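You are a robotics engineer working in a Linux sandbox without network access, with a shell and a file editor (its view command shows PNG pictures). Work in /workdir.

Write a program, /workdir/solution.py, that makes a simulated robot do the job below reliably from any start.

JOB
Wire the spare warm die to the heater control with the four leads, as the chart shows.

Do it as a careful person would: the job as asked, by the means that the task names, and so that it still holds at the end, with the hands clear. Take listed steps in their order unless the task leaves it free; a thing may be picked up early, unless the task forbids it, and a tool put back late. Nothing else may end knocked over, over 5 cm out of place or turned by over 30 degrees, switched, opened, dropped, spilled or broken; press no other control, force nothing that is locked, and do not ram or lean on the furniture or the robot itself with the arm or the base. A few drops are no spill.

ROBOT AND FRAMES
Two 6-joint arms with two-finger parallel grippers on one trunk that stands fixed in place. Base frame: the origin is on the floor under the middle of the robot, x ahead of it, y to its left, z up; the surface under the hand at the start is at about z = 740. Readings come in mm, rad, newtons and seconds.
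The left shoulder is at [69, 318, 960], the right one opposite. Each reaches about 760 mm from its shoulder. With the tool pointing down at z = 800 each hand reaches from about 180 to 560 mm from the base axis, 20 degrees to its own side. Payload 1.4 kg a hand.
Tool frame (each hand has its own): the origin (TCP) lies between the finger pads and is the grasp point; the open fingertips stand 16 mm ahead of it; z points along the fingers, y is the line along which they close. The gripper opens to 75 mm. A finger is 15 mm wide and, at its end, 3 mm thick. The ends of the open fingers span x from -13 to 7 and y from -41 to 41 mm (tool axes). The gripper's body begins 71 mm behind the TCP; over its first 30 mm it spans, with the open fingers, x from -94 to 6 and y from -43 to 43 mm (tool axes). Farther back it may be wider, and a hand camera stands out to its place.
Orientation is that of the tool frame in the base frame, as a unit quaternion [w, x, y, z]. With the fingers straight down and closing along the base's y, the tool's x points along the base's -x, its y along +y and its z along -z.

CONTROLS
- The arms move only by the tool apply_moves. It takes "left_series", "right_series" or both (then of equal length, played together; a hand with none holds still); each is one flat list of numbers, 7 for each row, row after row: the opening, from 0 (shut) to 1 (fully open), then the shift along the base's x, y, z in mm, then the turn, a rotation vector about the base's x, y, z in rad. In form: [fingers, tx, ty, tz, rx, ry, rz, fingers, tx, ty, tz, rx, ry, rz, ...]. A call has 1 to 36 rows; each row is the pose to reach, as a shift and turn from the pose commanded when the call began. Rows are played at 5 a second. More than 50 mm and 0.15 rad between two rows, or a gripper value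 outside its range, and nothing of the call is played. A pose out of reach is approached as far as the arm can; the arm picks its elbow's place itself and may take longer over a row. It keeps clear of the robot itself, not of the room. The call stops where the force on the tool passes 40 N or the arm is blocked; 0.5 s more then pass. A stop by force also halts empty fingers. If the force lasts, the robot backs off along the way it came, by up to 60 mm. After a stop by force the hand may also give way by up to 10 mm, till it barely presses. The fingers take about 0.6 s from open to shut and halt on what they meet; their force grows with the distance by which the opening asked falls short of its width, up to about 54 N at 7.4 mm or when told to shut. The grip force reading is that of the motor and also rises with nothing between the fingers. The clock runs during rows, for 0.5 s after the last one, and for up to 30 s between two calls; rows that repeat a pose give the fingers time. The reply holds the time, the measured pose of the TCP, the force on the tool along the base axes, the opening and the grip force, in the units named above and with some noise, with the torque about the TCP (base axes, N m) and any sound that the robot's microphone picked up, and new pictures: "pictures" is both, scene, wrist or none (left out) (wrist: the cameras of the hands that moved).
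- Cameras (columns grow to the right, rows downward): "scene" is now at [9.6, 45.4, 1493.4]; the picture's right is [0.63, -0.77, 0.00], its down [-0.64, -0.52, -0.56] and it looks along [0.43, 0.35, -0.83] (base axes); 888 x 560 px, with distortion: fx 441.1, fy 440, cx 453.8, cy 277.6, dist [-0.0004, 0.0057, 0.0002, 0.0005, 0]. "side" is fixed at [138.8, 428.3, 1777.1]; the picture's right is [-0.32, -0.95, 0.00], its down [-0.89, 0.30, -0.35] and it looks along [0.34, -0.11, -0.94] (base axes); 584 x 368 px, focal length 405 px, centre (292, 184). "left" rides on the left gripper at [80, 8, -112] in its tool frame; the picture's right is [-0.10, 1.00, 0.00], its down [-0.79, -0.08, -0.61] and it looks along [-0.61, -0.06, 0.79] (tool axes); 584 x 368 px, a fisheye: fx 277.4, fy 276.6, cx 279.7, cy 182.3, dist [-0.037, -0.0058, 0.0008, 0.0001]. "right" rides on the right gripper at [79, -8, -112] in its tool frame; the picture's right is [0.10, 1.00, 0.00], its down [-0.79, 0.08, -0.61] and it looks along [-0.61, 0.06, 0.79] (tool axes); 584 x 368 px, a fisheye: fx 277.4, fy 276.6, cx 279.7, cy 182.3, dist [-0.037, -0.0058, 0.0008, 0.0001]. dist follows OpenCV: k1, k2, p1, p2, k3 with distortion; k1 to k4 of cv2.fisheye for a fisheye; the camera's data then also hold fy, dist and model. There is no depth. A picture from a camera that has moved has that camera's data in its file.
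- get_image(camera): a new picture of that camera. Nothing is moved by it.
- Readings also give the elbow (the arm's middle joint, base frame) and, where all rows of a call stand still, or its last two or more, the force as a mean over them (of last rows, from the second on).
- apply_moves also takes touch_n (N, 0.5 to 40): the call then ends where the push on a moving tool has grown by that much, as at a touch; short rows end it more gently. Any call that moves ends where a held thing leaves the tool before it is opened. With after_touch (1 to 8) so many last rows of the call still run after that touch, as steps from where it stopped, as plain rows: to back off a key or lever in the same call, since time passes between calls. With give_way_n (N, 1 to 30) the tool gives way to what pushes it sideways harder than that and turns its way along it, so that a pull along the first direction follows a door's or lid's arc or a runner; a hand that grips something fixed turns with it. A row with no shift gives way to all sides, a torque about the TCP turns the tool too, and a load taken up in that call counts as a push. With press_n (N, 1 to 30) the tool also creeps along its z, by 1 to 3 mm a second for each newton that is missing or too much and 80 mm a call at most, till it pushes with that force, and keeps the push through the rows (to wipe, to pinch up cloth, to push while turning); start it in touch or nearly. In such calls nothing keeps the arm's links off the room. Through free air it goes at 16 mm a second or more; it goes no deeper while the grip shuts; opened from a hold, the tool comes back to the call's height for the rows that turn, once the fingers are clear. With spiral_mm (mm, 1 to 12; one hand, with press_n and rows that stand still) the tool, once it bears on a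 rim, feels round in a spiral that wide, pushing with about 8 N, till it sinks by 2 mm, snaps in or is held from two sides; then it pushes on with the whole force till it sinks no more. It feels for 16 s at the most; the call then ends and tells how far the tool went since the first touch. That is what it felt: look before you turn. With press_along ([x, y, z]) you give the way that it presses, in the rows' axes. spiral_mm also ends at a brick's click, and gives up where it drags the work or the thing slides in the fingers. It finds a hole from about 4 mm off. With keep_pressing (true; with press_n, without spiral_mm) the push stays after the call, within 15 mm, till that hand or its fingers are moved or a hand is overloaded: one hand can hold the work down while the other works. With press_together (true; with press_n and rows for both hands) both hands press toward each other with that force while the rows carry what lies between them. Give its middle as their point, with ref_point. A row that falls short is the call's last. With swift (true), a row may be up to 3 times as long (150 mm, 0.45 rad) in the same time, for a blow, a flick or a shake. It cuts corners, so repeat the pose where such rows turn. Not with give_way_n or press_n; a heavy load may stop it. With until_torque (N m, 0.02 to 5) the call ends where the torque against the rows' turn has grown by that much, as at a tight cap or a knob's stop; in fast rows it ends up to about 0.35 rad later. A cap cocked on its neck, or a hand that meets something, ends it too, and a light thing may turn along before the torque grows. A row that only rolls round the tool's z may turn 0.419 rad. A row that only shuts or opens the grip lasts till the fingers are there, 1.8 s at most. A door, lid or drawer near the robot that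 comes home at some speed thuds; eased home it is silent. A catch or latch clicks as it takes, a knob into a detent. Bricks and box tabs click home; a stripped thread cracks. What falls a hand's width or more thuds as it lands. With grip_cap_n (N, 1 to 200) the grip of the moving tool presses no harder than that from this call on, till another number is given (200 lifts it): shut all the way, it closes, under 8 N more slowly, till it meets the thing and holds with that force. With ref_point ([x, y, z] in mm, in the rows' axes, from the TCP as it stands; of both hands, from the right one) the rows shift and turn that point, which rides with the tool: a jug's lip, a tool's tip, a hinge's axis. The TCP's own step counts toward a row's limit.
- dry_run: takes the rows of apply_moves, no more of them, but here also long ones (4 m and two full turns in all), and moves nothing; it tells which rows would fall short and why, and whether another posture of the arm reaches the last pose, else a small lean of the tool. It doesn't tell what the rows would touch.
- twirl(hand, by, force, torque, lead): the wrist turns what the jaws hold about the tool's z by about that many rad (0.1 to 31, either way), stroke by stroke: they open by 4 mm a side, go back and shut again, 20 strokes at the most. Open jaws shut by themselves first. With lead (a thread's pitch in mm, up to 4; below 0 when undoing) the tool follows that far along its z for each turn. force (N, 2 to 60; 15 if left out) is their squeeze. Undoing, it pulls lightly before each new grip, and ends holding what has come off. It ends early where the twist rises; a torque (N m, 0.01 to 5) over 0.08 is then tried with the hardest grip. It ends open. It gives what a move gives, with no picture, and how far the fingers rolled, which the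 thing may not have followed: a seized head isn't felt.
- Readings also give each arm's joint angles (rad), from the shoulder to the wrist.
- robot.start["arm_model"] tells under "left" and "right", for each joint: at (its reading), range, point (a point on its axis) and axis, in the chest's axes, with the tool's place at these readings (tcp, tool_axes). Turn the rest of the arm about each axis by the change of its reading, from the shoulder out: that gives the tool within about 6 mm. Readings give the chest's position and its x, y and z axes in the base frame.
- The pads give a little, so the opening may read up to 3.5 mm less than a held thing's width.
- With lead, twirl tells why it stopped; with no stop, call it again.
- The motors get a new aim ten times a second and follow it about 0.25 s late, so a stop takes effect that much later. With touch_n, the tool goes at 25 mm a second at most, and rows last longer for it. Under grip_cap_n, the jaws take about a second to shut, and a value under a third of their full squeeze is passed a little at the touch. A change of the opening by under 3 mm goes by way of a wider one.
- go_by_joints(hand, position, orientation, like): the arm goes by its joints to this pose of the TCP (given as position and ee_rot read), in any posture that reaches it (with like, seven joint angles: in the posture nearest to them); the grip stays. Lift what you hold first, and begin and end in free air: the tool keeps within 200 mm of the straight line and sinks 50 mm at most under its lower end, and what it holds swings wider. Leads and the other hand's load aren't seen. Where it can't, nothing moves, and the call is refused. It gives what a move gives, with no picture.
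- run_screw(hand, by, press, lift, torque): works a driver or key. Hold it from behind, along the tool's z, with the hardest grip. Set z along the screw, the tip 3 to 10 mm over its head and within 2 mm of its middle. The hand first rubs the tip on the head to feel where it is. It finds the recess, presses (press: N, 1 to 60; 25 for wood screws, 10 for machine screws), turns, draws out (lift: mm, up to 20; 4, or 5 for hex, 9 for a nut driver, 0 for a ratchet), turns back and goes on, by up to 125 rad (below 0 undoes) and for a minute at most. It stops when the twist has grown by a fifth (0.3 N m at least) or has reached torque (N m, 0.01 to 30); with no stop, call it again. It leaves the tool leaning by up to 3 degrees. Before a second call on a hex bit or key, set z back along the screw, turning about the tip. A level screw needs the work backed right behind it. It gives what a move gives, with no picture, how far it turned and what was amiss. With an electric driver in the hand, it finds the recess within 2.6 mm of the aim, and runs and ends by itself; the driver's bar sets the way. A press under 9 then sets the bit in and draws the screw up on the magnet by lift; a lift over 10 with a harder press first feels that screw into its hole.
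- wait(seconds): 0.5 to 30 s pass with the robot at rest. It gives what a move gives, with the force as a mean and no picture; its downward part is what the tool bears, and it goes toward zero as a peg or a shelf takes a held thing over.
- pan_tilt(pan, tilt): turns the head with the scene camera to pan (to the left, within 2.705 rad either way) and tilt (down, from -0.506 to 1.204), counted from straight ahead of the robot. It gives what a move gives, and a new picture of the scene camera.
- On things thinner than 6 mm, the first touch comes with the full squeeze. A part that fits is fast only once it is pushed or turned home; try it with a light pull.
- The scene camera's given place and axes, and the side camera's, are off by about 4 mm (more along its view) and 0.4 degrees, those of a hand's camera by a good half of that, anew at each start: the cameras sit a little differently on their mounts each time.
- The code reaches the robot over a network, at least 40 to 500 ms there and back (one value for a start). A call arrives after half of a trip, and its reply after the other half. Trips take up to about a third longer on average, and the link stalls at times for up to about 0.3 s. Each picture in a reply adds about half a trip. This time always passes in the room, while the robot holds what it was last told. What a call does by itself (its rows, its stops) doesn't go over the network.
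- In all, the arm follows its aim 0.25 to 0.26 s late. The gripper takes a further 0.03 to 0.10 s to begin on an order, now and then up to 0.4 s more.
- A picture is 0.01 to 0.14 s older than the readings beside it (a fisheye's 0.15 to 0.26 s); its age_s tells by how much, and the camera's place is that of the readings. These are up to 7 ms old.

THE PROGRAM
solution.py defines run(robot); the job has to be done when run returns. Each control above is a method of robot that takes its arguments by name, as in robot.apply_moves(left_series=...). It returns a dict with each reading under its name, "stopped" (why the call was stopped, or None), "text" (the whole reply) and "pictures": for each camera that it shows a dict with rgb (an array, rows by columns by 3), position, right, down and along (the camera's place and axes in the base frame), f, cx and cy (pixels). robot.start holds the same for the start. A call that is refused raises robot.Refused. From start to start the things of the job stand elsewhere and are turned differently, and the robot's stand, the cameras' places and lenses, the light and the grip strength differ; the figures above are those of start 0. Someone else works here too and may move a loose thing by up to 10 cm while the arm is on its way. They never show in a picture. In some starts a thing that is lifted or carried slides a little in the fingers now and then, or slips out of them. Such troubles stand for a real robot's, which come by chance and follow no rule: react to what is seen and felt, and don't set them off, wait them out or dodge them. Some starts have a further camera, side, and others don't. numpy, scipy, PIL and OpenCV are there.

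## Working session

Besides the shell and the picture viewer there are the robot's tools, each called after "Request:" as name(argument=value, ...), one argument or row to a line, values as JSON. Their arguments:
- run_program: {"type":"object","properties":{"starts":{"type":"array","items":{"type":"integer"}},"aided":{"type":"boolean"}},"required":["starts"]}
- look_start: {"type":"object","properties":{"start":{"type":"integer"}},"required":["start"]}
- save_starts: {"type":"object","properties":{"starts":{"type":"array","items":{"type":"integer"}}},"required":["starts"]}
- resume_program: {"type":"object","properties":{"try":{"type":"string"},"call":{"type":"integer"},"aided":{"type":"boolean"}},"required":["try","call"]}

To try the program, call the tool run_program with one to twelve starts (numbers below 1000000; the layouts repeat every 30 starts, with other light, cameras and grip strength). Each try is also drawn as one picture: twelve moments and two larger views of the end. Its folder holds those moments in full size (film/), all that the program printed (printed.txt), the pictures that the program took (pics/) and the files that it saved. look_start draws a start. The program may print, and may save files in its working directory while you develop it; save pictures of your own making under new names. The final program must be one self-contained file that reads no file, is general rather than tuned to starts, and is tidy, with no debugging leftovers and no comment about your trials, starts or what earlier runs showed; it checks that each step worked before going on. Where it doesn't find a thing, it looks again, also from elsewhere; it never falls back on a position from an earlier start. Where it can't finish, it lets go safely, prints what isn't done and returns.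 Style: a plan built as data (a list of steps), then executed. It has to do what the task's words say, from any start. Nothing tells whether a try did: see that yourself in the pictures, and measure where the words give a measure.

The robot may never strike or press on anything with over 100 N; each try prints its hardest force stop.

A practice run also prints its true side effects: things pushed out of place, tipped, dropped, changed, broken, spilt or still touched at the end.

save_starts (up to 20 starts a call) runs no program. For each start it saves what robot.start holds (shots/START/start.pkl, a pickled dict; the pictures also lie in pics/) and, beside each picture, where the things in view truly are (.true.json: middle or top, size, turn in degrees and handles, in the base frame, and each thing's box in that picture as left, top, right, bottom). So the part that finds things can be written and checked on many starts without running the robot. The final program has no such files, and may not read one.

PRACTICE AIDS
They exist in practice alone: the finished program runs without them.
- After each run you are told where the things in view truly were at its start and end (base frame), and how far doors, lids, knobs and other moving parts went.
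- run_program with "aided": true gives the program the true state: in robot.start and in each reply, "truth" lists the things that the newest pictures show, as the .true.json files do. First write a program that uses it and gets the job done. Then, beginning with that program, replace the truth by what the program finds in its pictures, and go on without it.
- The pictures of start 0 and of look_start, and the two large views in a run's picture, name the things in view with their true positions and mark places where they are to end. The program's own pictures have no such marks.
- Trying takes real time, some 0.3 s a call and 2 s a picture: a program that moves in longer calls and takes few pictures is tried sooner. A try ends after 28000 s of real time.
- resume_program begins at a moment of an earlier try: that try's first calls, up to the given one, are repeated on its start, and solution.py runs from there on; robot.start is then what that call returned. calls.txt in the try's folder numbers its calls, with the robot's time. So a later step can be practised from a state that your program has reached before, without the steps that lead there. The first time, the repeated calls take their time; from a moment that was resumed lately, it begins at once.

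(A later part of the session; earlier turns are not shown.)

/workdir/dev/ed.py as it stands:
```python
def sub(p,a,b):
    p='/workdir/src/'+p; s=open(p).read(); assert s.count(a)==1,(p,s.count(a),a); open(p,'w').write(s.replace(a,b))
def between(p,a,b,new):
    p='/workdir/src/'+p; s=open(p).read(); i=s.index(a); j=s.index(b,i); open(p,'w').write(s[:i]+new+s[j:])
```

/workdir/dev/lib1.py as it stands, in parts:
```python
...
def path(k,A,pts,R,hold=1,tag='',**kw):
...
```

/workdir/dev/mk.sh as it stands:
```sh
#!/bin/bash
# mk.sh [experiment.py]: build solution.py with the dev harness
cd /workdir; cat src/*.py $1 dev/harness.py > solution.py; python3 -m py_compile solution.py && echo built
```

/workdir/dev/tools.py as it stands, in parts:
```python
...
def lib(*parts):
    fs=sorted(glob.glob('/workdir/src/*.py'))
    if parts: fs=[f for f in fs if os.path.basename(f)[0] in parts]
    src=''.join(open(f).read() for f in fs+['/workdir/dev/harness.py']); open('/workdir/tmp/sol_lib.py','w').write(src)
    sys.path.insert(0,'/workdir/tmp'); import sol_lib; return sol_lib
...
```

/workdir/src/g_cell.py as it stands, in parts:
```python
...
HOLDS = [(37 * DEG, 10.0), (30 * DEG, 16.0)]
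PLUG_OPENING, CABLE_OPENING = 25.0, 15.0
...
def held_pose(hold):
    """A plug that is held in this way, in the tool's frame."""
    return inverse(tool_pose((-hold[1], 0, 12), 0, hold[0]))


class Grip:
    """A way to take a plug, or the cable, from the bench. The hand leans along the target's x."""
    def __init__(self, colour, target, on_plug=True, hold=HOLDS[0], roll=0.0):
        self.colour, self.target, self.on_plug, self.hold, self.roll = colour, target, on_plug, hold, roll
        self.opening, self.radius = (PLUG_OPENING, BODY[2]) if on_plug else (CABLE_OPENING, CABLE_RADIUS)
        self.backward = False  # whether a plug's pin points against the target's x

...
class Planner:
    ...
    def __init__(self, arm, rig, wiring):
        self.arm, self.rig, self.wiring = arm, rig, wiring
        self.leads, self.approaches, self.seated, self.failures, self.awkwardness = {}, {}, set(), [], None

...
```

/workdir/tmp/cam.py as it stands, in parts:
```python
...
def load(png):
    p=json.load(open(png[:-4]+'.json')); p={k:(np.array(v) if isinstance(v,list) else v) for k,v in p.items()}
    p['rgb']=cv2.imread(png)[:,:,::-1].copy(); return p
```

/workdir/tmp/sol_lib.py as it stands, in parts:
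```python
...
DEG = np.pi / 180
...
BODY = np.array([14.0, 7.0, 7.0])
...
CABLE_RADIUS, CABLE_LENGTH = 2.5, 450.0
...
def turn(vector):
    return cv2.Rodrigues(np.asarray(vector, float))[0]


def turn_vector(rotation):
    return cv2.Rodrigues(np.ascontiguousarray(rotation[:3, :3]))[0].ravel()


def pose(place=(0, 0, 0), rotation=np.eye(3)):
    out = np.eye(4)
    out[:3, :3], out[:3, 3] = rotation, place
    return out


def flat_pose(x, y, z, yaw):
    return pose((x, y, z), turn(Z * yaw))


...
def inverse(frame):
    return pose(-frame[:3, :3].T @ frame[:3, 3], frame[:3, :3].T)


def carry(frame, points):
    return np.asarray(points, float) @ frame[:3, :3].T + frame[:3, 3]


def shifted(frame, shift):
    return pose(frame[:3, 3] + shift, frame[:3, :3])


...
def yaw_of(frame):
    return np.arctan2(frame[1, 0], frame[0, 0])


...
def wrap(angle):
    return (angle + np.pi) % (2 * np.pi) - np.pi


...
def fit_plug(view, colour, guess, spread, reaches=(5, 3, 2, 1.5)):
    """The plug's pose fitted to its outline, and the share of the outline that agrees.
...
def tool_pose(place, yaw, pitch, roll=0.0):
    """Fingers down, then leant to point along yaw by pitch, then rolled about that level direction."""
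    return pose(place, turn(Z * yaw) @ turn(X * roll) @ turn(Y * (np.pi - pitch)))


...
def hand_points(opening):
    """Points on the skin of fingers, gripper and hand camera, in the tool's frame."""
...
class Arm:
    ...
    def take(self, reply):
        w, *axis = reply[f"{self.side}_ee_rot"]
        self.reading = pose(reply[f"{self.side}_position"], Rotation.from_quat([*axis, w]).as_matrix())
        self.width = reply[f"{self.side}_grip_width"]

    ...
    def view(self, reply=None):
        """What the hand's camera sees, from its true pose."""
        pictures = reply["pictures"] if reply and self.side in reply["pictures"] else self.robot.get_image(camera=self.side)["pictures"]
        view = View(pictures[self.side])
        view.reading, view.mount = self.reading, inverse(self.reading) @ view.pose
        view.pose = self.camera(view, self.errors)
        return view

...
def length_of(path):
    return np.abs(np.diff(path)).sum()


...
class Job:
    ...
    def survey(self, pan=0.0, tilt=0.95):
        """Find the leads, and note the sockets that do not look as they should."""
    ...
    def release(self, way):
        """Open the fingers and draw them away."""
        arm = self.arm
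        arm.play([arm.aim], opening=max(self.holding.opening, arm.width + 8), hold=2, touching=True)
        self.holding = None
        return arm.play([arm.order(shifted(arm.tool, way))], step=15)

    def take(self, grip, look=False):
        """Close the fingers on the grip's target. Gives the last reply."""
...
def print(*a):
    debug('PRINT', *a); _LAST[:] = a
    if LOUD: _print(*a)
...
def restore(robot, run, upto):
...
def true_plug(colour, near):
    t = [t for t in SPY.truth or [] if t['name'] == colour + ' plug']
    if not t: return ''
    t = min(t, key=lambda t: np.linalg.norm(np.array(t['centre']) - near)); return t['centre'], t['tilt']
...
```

View /workdir/tmp/b.png

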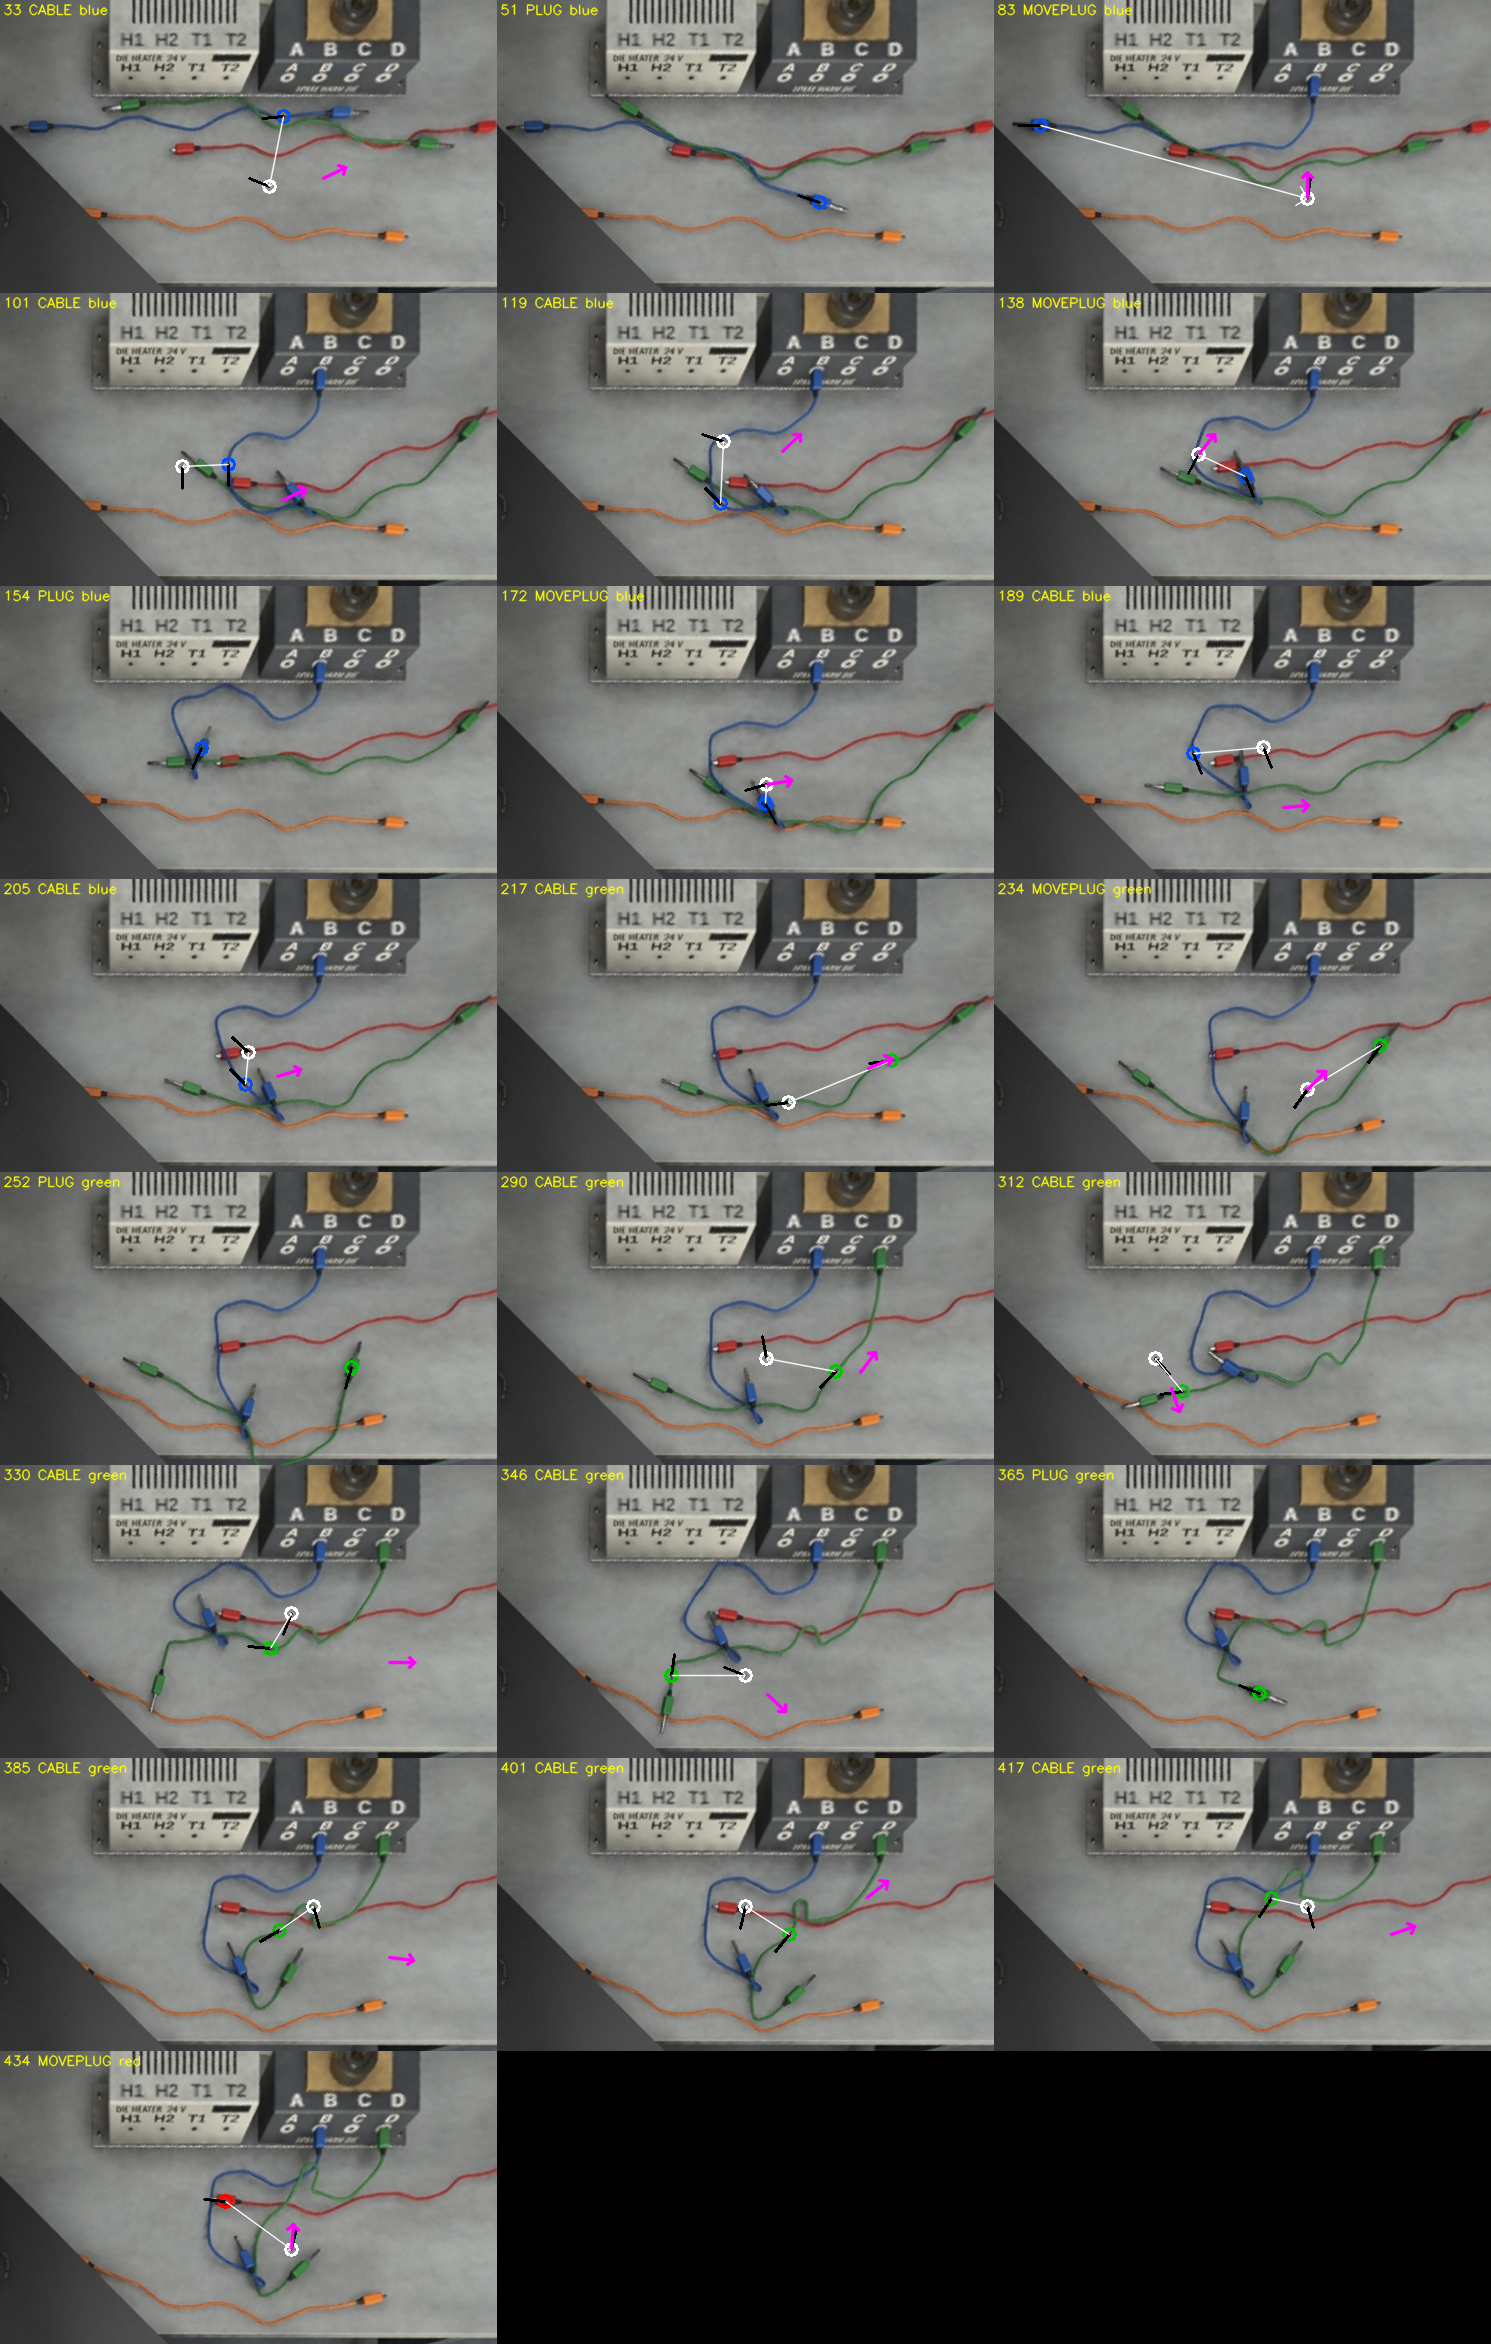

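View /workdir/tmp/a.png

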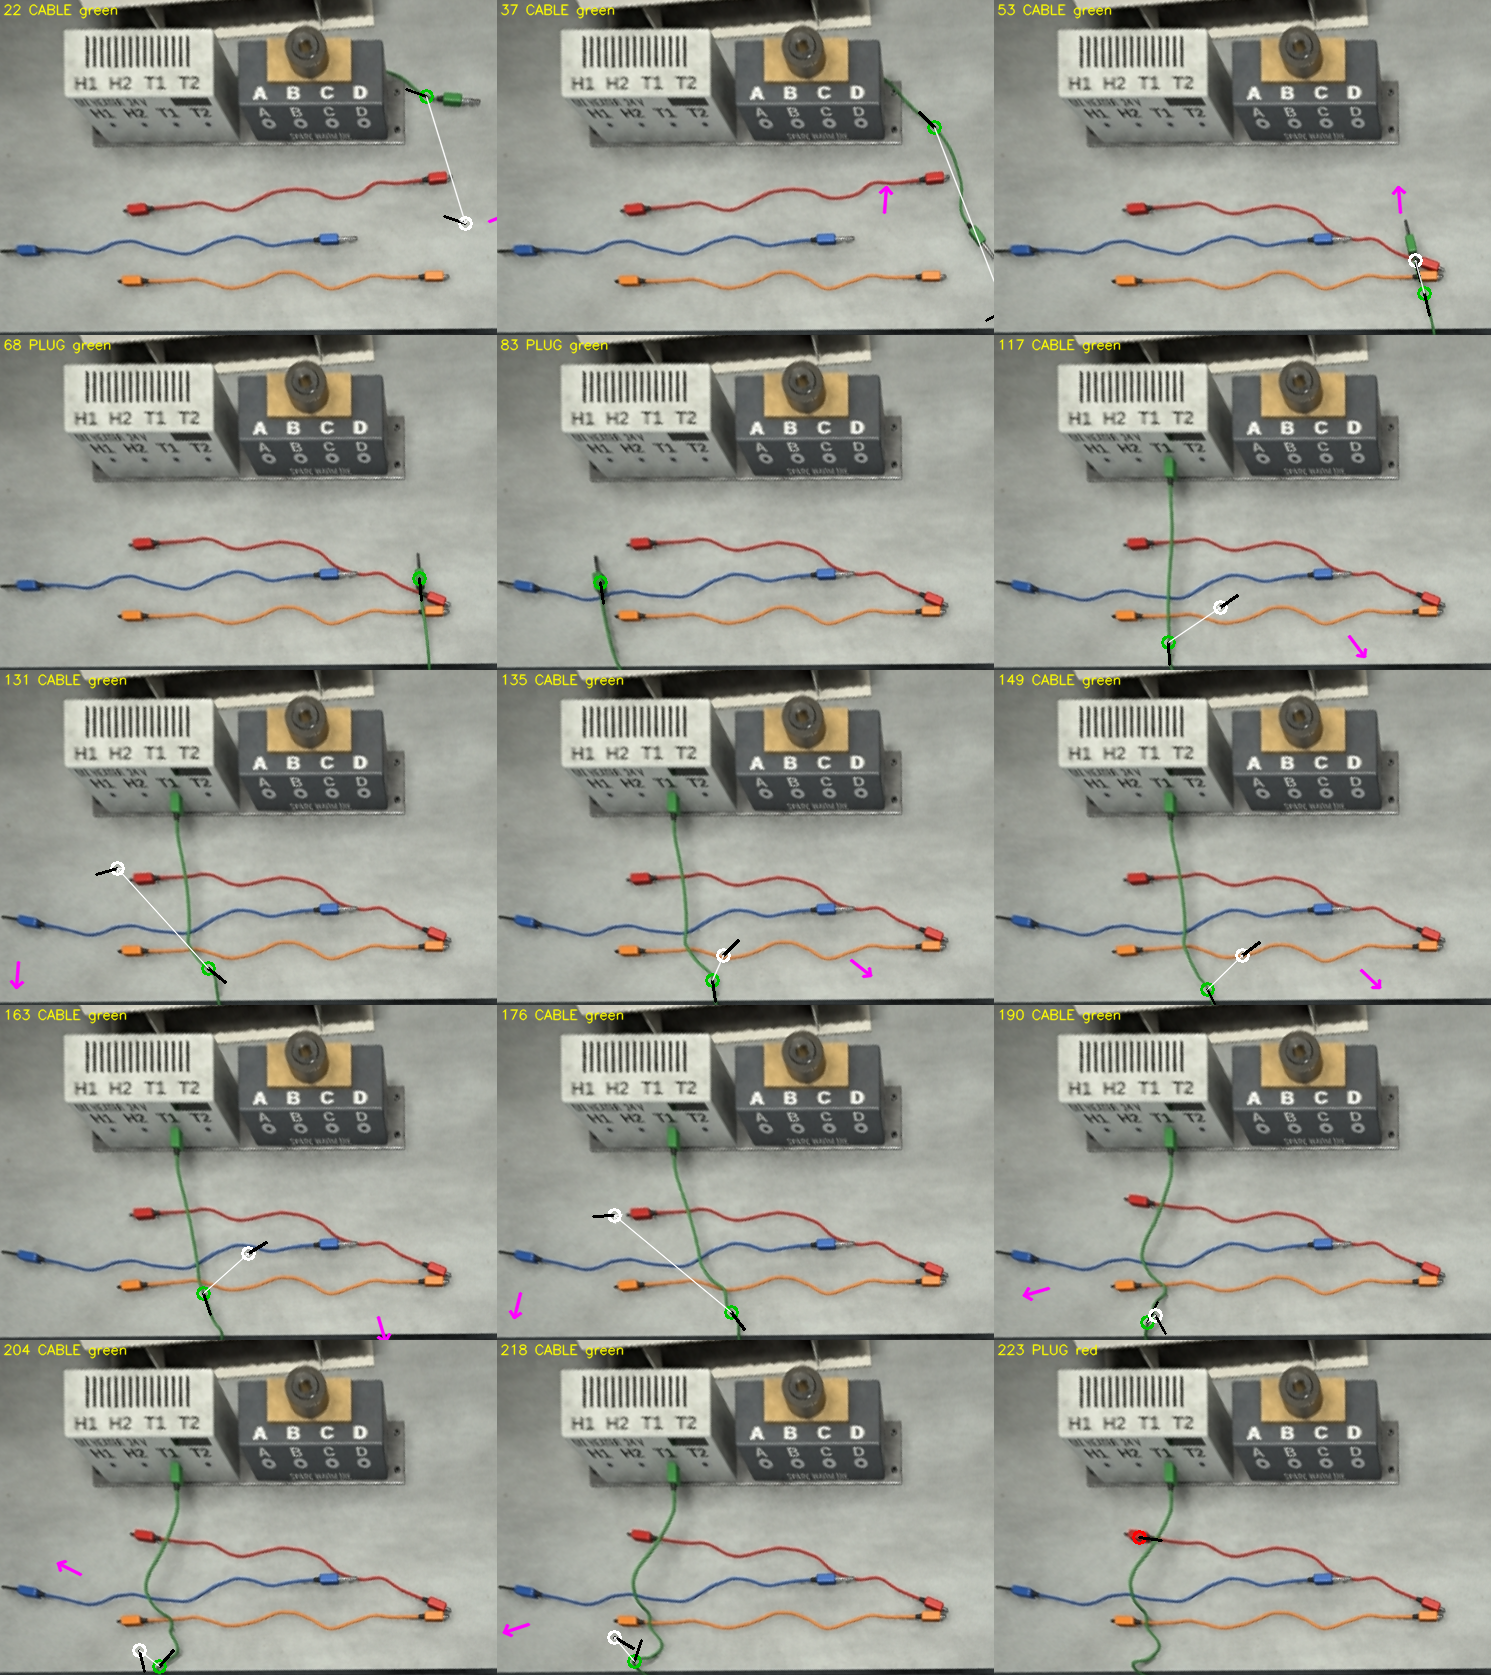

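```bash
cd /workdir; PYTHONPATH=dev python3 - <<'E'
from ed import *
between('g_cell.py','    def __init__(self, colour, target','    def moved','''    def __init__(self, colour, target, on_plug=True, hold=HOLDS[0], roll=0.0, skew=0.0):
        self.colour, self.target, self.on_plug, self.hold, self.roll, self.skew = colour, target, on_plug, hold, roll, skew
        self.opening, self.radius = (PLUG_OPENING + 22 * abs(skew), BODY[2]) if on_plug else (CABLE_OPENING, CABLE_RADIUS)
        self.backward = False  # whether a plug's pin points against the target's x

    def tool(self, lift=0.0):
        """The hand's pose with the fingertips this far above the bench."""
        (pitch, ahead), axes = self.hold, self.target[:3, :3] @ turn(Z * self.skew)
        tool = tool_pose(self.target[:3, 3] - ahead * axes[:, 0], yaw_of(axes), pitch, self.roll)
        up = axes @ turn(X * self.roll) @ Z
        lowest = carry(tool, hand_points(round(self.opening))[:4])[:, 2].min()
        return shifted(tool, up * (self.target[2, 3] - self.radius - lowest) / up[2] + Z * lift)

''')
E
cat > dev/x4.py <<'E'
LOUD=True
def run(robot):
    job=restore(robot,'021_start19',33); arm=job.arm; plan=job.plan
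    job.survey(); colour='orange'
    plug=min(plan.leads[colour].plugs,key=lambda p:p[1,3])
    for skew in (20,-30,40,-50,60):
        g=Grip(colour,plug,skew=skew*DEG)
        try: r=job.take(g,look=True)
        except Setback as s: r=None
        w=arm.width; v=arm.view(r); meant=held_pose(g.hold)
        guess = arm.tool @ pose(carry(inverse(arm.loaded_tool), g.target[:3, 3]) * (1, 0, 1), meant[:3, :3])
        seen,share=fit_plug(v,colour,guess,np.r_[3,2,2,.5*DEG,DEG,8*DEG],(8,5,3,2,1.5)); d=inverse(meant)@inverse(arm.tool)@seen
        print(skew,'width',w,'held',d[:3,3],turn_vector(d)/DEG,round(share,2),'target',g.target[:3,3],true_plug(colour,arm.tool[:3,3]))
        job.release(30*Z); plug=flat_pose(*g.target[:3,3],yaw_of(g.target)+skew*DEG*.8*(w<16))
E
dev/mk.sh dev/x4.py; grep -A1 "^\[\(385\|401\)\] survey" runs/021_start19/debug.txt | cut -c1-150;  grep "^\[\(385\|401\)\]   C" runs/021_start19/debug.txt
```

```text
built
[385] survey {'red': (2, 38), 'orange': (1, 49), 'green': (1, 43), 'blue': (1, 41)}
[385] gap D 1.9 -2.5 1.26
--
[401] survey {'red': (2, 48), 'orange': (1, 50), 'green': (1, 48), 'blue': (1, 40)}
[401] gap D 1.2 -1.8 1.26
[385]   CABLE green [-128.  -50.  -59.] pitch/roll 15 0 -> [ -90. -105.   16.] plug expected [-171. -228.  -99.] (2.02, 1.3, 280) plugs [array([   7., -216.,    3.])]
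[401]   CABLE green [-134.  -71.  -37.] pitch/roll 15 0 -> [-90.  -0. -12.] plug expected [ -75. -198.  -51.] (1.94, 3.0, 227) plugs [array([   7., -216.,    3.])]
```

Request:
resume_program(
  try="021_start19",
  call=33,
  aided=true,
)

```text
start 19: the program crashed; ended at 164 s after 41 calls; force stops 0; side effects: none; picture: runs/022_start19/film.png
truly, at the start (base frame, mm): red lead middle [544.0, 41.0, 743.0]; red plug middle [367.0, 201.0, 747.0], turned 155.0 degrees; red plug middle [728.0, -111.0, 747.0], turned -57.0 degrees; orange lead middle [346.0, 50.0, 743.0]; orange plug middle [190.0, 232.0, 747.0], turned 158.0 degrees; orange plug middle [503.0, -131.0, 747.0], turned -88.0 degrees; green lead middle [507.0, 131.0, 745.0]; green plug middle [346.0, 317.0, 747.0], turned 118.0 degrees; green plug middle [649.0, -72.0, 747.0], turned -49.0 degrees; blue lead middle [406.0, 229.0, 743.0]; blue plug middle [221.0, 396.0, 747.0], turned 113.0 degrees; blue plug middle [589.0, 60.0, 747.0], turned -24.0 degrees; wiring chart middle [645.0, 397.0, 903.0], turned -51.0 degrees
truly, at the end (base frame, mm): red lead middle [544.0, 41.0, 743.0]; red plug middle [367.0, 201.0, 747.0], turned 155.0 degrees; red plug middle [728.0, -111.0, 747.0], turned -57.0 degrees; orange lead middle [340.0, 34.0, 743.0]; orange plug middle [505.0, -135.0, 747.0], turned -91.0 degrees; green lead middle [507.0, 131.0, 745.0]; green plug middle [346.0, 317.0, 747.0], turned 118.0 degrees; green plug middle [649.0, -72.0, 747.0], turned -49.0 degrees; blue lead middle [406.0, 229.0, 743.0]; blue plug middle [221.0, 396.0, 747.0], turned 113.0 degrees; blue plug middle [589.0, 60.0, 747.0], turned -24.0 degrees
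20 width 13.1 held [-1.5 -0.5  1.3] [-0.2 -1.2  0.4] 0.81 target [ 513.8 -135.1  745.6] ([503.0, -133.0, 747.0], 91)
-30 width 13.1 held [2.  0.  1.1] [ 0.1  1.1 -0.2] 0.87 target [ 511.9 -137.8  745.4] ([505.0, -134.0, 747.0], 89)
40 width 13.1 held [-2.4 -0.5  1.2] [ 0.6  0.2 -0.3] 0.88 target [ 516.9 -136.8  745.2] ([506.0, -135.0, 747.0], 89)
-50 width 29.7 held [ 3.   0.4 -1.2] [ 0.3  0.2 34.3] 0.73 target [ 513.8 -145.1  746.2] ([505.0, -135.0, 747.0], 90)
60 width 47.6 held [  5.9  -0.  -27. ] [0. 0. 0.] 0.0 target [ 513.8 -145.1  746.2] ([505.0, -135.0, 747.0], 90)
calls 41 cpu 3
Traceback (most recent call last):
  File "solution.py", line 1527, in run
    try: _run(SPY)
         ~~~~^^^^^
  File "solution.py", line 1472, in run
    job.release(30*Z); plug=flat_pose(*g.target[:3,3],yaw_of(g.target)+skew*DEG*.8*(w<16))
    ~~~~~~~~~~~^^^^^^
  File "solution.py", line 1239, in release
    arm.play([arm.aim], opening=max(self.holding.opening, arm.width + 8), hold=2, touching=True)
                                    ^^^^^^^^^^^^^^^^^^^^
AttributeError: 'NoneType' object has no attribute 'opening'
```

```bash
cd /workdir; cat > tmp/q8.py <<'E'
import sys,re,pickle; sys.path.insert(0,'dev')
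from tools import *
S=lib(); DEG=S.DEG; wrap=S.wrap
D=[d for d in pickle.load(open('tmp/moves.pkl','rb')) if d['seen'] and d['after'] and len(d['after'])>=len(d['before']) and not any(q[0].real>-5 and abs(q[0].imag)<240 for q in d['after']+[(d['path'][-1],)])]
def drag(path, places, turns, base, scale, back, lift):
    run = np.r_[0, np.cumsum(np.abs(np.diff(path)))]
    marks=np.linspace(0, run[-1], int(run[-1] / 25) + 2); nodes = np.interp(marks, run, path)
    links = np.diff(nodes)
    bends = np.r_[0, np.angle(links[1:] / links[:-1])]
    points = np.tile(nodes[:, None], len(places))
    lims=np.minimum(base+((run[-1]-marks)/scale)**2*10,lift)*DEG
    for share in np.linspace(0, 1, 17)[1:]:
        points[0], heading = nodes[0] + share * (places - nodes[0]), np.angle(links[0]) + share * turns*back
        for k, (link, bend) in enumerate(zip(links, bends)):
            free = wrap(np.angle(points[k + 1] - points[k]) - heading); l=lims[k]
            heading = heading + np.clip(free, min(bend, 0) - l, max(bend, 0) + l)
            points[k + 1] = points[k] + abs(link) * np.exp(1j * heading)
    return points, heading
def errs(*a):
    out=[]
    for d in D:
        P,h=drag(d['path'],np.array([d['to']]),np.array([d['turn']]),*a); q=min(d['after'],key=lambda q:abs(q[0]-P[-1,0]))
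        out.append((S.length_of(d['path']),abs(q[0]-P[-1,0]),abs(wrap(q[1]-h[0]))/DEG,abs(d['turn'])/DEG,abs(d['to']-d['path'][0])))
    return np.array(out)
for base in (2,8):
 for scale in (50,80,120):
  for back,cap in ((.85,30),(.85,60)):
    E=errs(base,scale,back,cap); print(base,scale,back,cap,*['| n%d %3.0fmm %3.0fdeg'%(m.sum(),np.minimum(E[m,1],150).mean(),E[m,2].mean()) for a,b in ((0,5),(5,70),(70,140),(140,999)) for m in [(E[:,0]>a)&(E[:,0]<=b)]])
E=errs(2,80,.85,60); print(E[np.argsort(E[:,0])].round().astype(int).T[:,-24:])
E
python3 tmp/q8.py
```

```text
2 50 0.85 30 | n13  26mm  28deg | n17  13mm  27deg | n14  44mm  94deg | n2  82mm 111deg
2 50 0.85 60 | n13  26mm  28deg | n17  13mm  27deg | n14  45mm  91deg | n2  80mm 146deg
2 80 0.85 30 | n13  26mm  28deg | n17   9mm  21deg | n14  41mm  88deg | n2  82mm 121deg
2 80 0.85 60 | n13  26mm  28deg | n17   9mm  21deg | n14  41mm  88deg | n2  81mm 130deg
2 120 0.85 30 | n13  26mm  28deg | n17   7mm  18deg | n14  38mm  81deg | n2 102mm 157deg
2 120 0.85 60 | n13  26mm  28deg | n17   7mm  18deg | n14  38mm  81deg | n2 102mm 157deg
8 50 0.85 30 | n13  26mm  29deg | n17  17mm  33deg | n14  47mm  93deg | n2  82mm 112deg
8 50 0.85 60 | n13  26mm  29deg | n17  17mm  33deg | n14  50mm  91deg | n2  80mm 149deg
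8 80 0.85 30 | n13  26mm  29deg | n17  13mm  29deg | n14  45mm  92deg | n2  82mm 120deg
8 80 0.85 60 | n13  26mm  29deg | n17  13mm  29deg | n14  46mm  91deg | n2  81mm 116deg
8 120 0.85 30 | n13  26mm  29deg | n17  12mm  27deg | n14  40mm  92deg | n2  83mm 124deg
8 120 0.85 60 | n13  26mm  29deg | n17  12mm  27deg | n14  40mm  92deg | n2  83mm 124deg
[[ 46  47  47  49  50  53  64  69  71  79  81  82  86  88  90  93  98 103 115 130 131 139 160 173]
 [  1   5   7   0   5   9  11  16  21  53  10  27  17  27  48  62  82  43  38  54  44  46  13 344]
 [ 24  13  24  18  31  35  13   8  92 174  21  39  27 118  45  27 116 134 173 138  95  30 140 120]
 [  0   0  75   0   0   0  25   0  25   0   0  50  25   0  25  25   0   0  25   0  25   0   0  75]
 [ 28  45 118  29  76  34  46  27 178  96  29 145  83 110 114  80 125 104  99 113 103 179  45  96]]
```

```bash
cd /workdir && ls && ls src dev && wc -l src/*.py && cat dev/mk.sh && cat dev/harness.py
```

```text
__pycache__
dev
pics
runs
shots
solution.py
src
start0
tmp
dev:
e1.py
e2.py
e3.py
e4.py
e5.py
ed.py
harness.py
lib0.py
lib1.py
maps.py
mk.sh
sum.py
tools.py
x1.py
x2.py
x3.py
x4.py

src:
a_core.py
b_fronts.py
c_plugs.py
d_survey.py
d_tchart.py
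e_kin.py
f_arm.py
g_cell.py
h_skills.py
i_run.py
  183 src/a_core.py
  120 src/b_fronts.py
   92 src/c_plugs.py
  144 src/d_survey.py
   47 src/d_tchart.py
   59 src/e_kin.py
  134 src/f_arm.py
  287 src/g_cell.py
  349 src/h_skills.py
   43 src/i_run.py
 1458 total
#!/bin/bash
# mk.sh [experiment.py]: build solution.py with the dev harness
cd /workdir; cat src/*.py $1 dev/harness.py > solution.py; python3 -m py_compile solution.py && echo built


# ================= dev harness
import pickle as _pickle, time as _time, traceback as _tb
np.set_printoptions(precision=1, suppress=True, linewidth=170, legacy='1.25')
_DBG = None
def debug(*a):
    if _DBG: _print(f'[{SPY.n}]', *a, file=_DBG, flush=True)
_print = print
def print(*a):
    debug('PRINT', *a); _LAST[:] = a
    if LOUD: _print(*a)
_LAST = []; LOUD = globals().get('LOUD', False); CAP = globals().get('CAP', 900)
class _Cap(BaseException): pass
def restore(robot, run, upto):
    f = open(f'/workdir/runs/{run}/log.pkl', 'rb'); st = None
    while True:
        try: n, t, d = _pickle.load(f)
        except EOFError: break
        if n > upto: break
        if t == 'survey': st = d
    job = Job(robot); job.rig, errors, seated, failures, job.wiring = st
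    job.arm = job.arms[0]; job.arm.errors = errors; job.plan = Planner(job.arm, job.rig, job.wiring); job.plan.seated = seated; job.plan.failures = failures
    job.plan.approaches = {k: job.plan.best_approach(c, k) for c in job.wiring for k in job.wiring[c]}
    return job
def true_plug(colour, near):
    t = [t for t in SPY.truth or [] if t['name'] == colour + ' plug']
    if not t: return ''
    t = min(t, key=lambda t: np.linalg.norm(np.array(t['centre']) - near)); return t['centre'], t['tilt']
def _local(job, T): return np.r_[carry(inverse(job.rig), T[:3, 3])[:2], wrap(yaw_of(T) - yaw_of(job.rig)) / DEG].round()
def describe(job, grip, goal):
    if goal in SOCKETS: debug('  PLUG', grip.colour, _local(job, grip.target), '->', goal, 'strain %.2f leeway %.0f' % (job.plan.strain(grip), job.plan.leeway(grip, True)))
    else: debug('  MOVEPLUG' if grip.on_plug else '  CABLE', grip.colour, _local(job, grip.target), 'pitch/roll', round(grip.hold[0] / DEG), round(grip.roll / DEG), '->', _local(job, goal.target), 'plug expected', _local(job, lying(*goal.expected, 0)), grip.info, 'plugs', [_local(job, p) for p in job.plan.leads[grip.colour].plugs])
class _Spy:
    def __init__(s, robot):
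        s._r = robot; s.start = robot.start; s.Refused = robot.Refused; s.n = 0; s.truth = robot.start.get('truth'); s.t = 0
        s.f = open('log.pkl', 'wb'); s.note('start', robot.start)
    def note(s, tag, data):
        _pickle.dump((s.n, tag, data), s.f); s.f.flush()
    def __getattr__(s, name):
        def call(**kw):
            if s.n > CAP: raise _Cap()
            r = getattr(s._r, name)(**kw); s.n += 1; s.t = r.get('time_s', s.t)
            if r.get('truth'): s.truth = r['truth']
            s.note(name, (kw, r))
            if r.get('stopped'): debug('   !! stopped', r['stopped'])
            for line in r['text'].split('\n'):
                if name != 'dry_run' and ('heard' in line or 'short' in line or 'left the' in line): debug('   ..', line[:200])
            return r
        return call
_run = run
def run(robot):
    global SPY, _DBG
    SPY = _Spy(robot); _DBG = open('debug.txt', 'w')
    try: _run(SPY)
    except _Cap: _LAST[:] = ['CAPPED']
    except Exception: debug(_tb.format_exc()); raise
    finally: _print(*_LAST * (not LOUD), 'calls', SPY.n, 'cpu %.0f' % _time.process_time())
```

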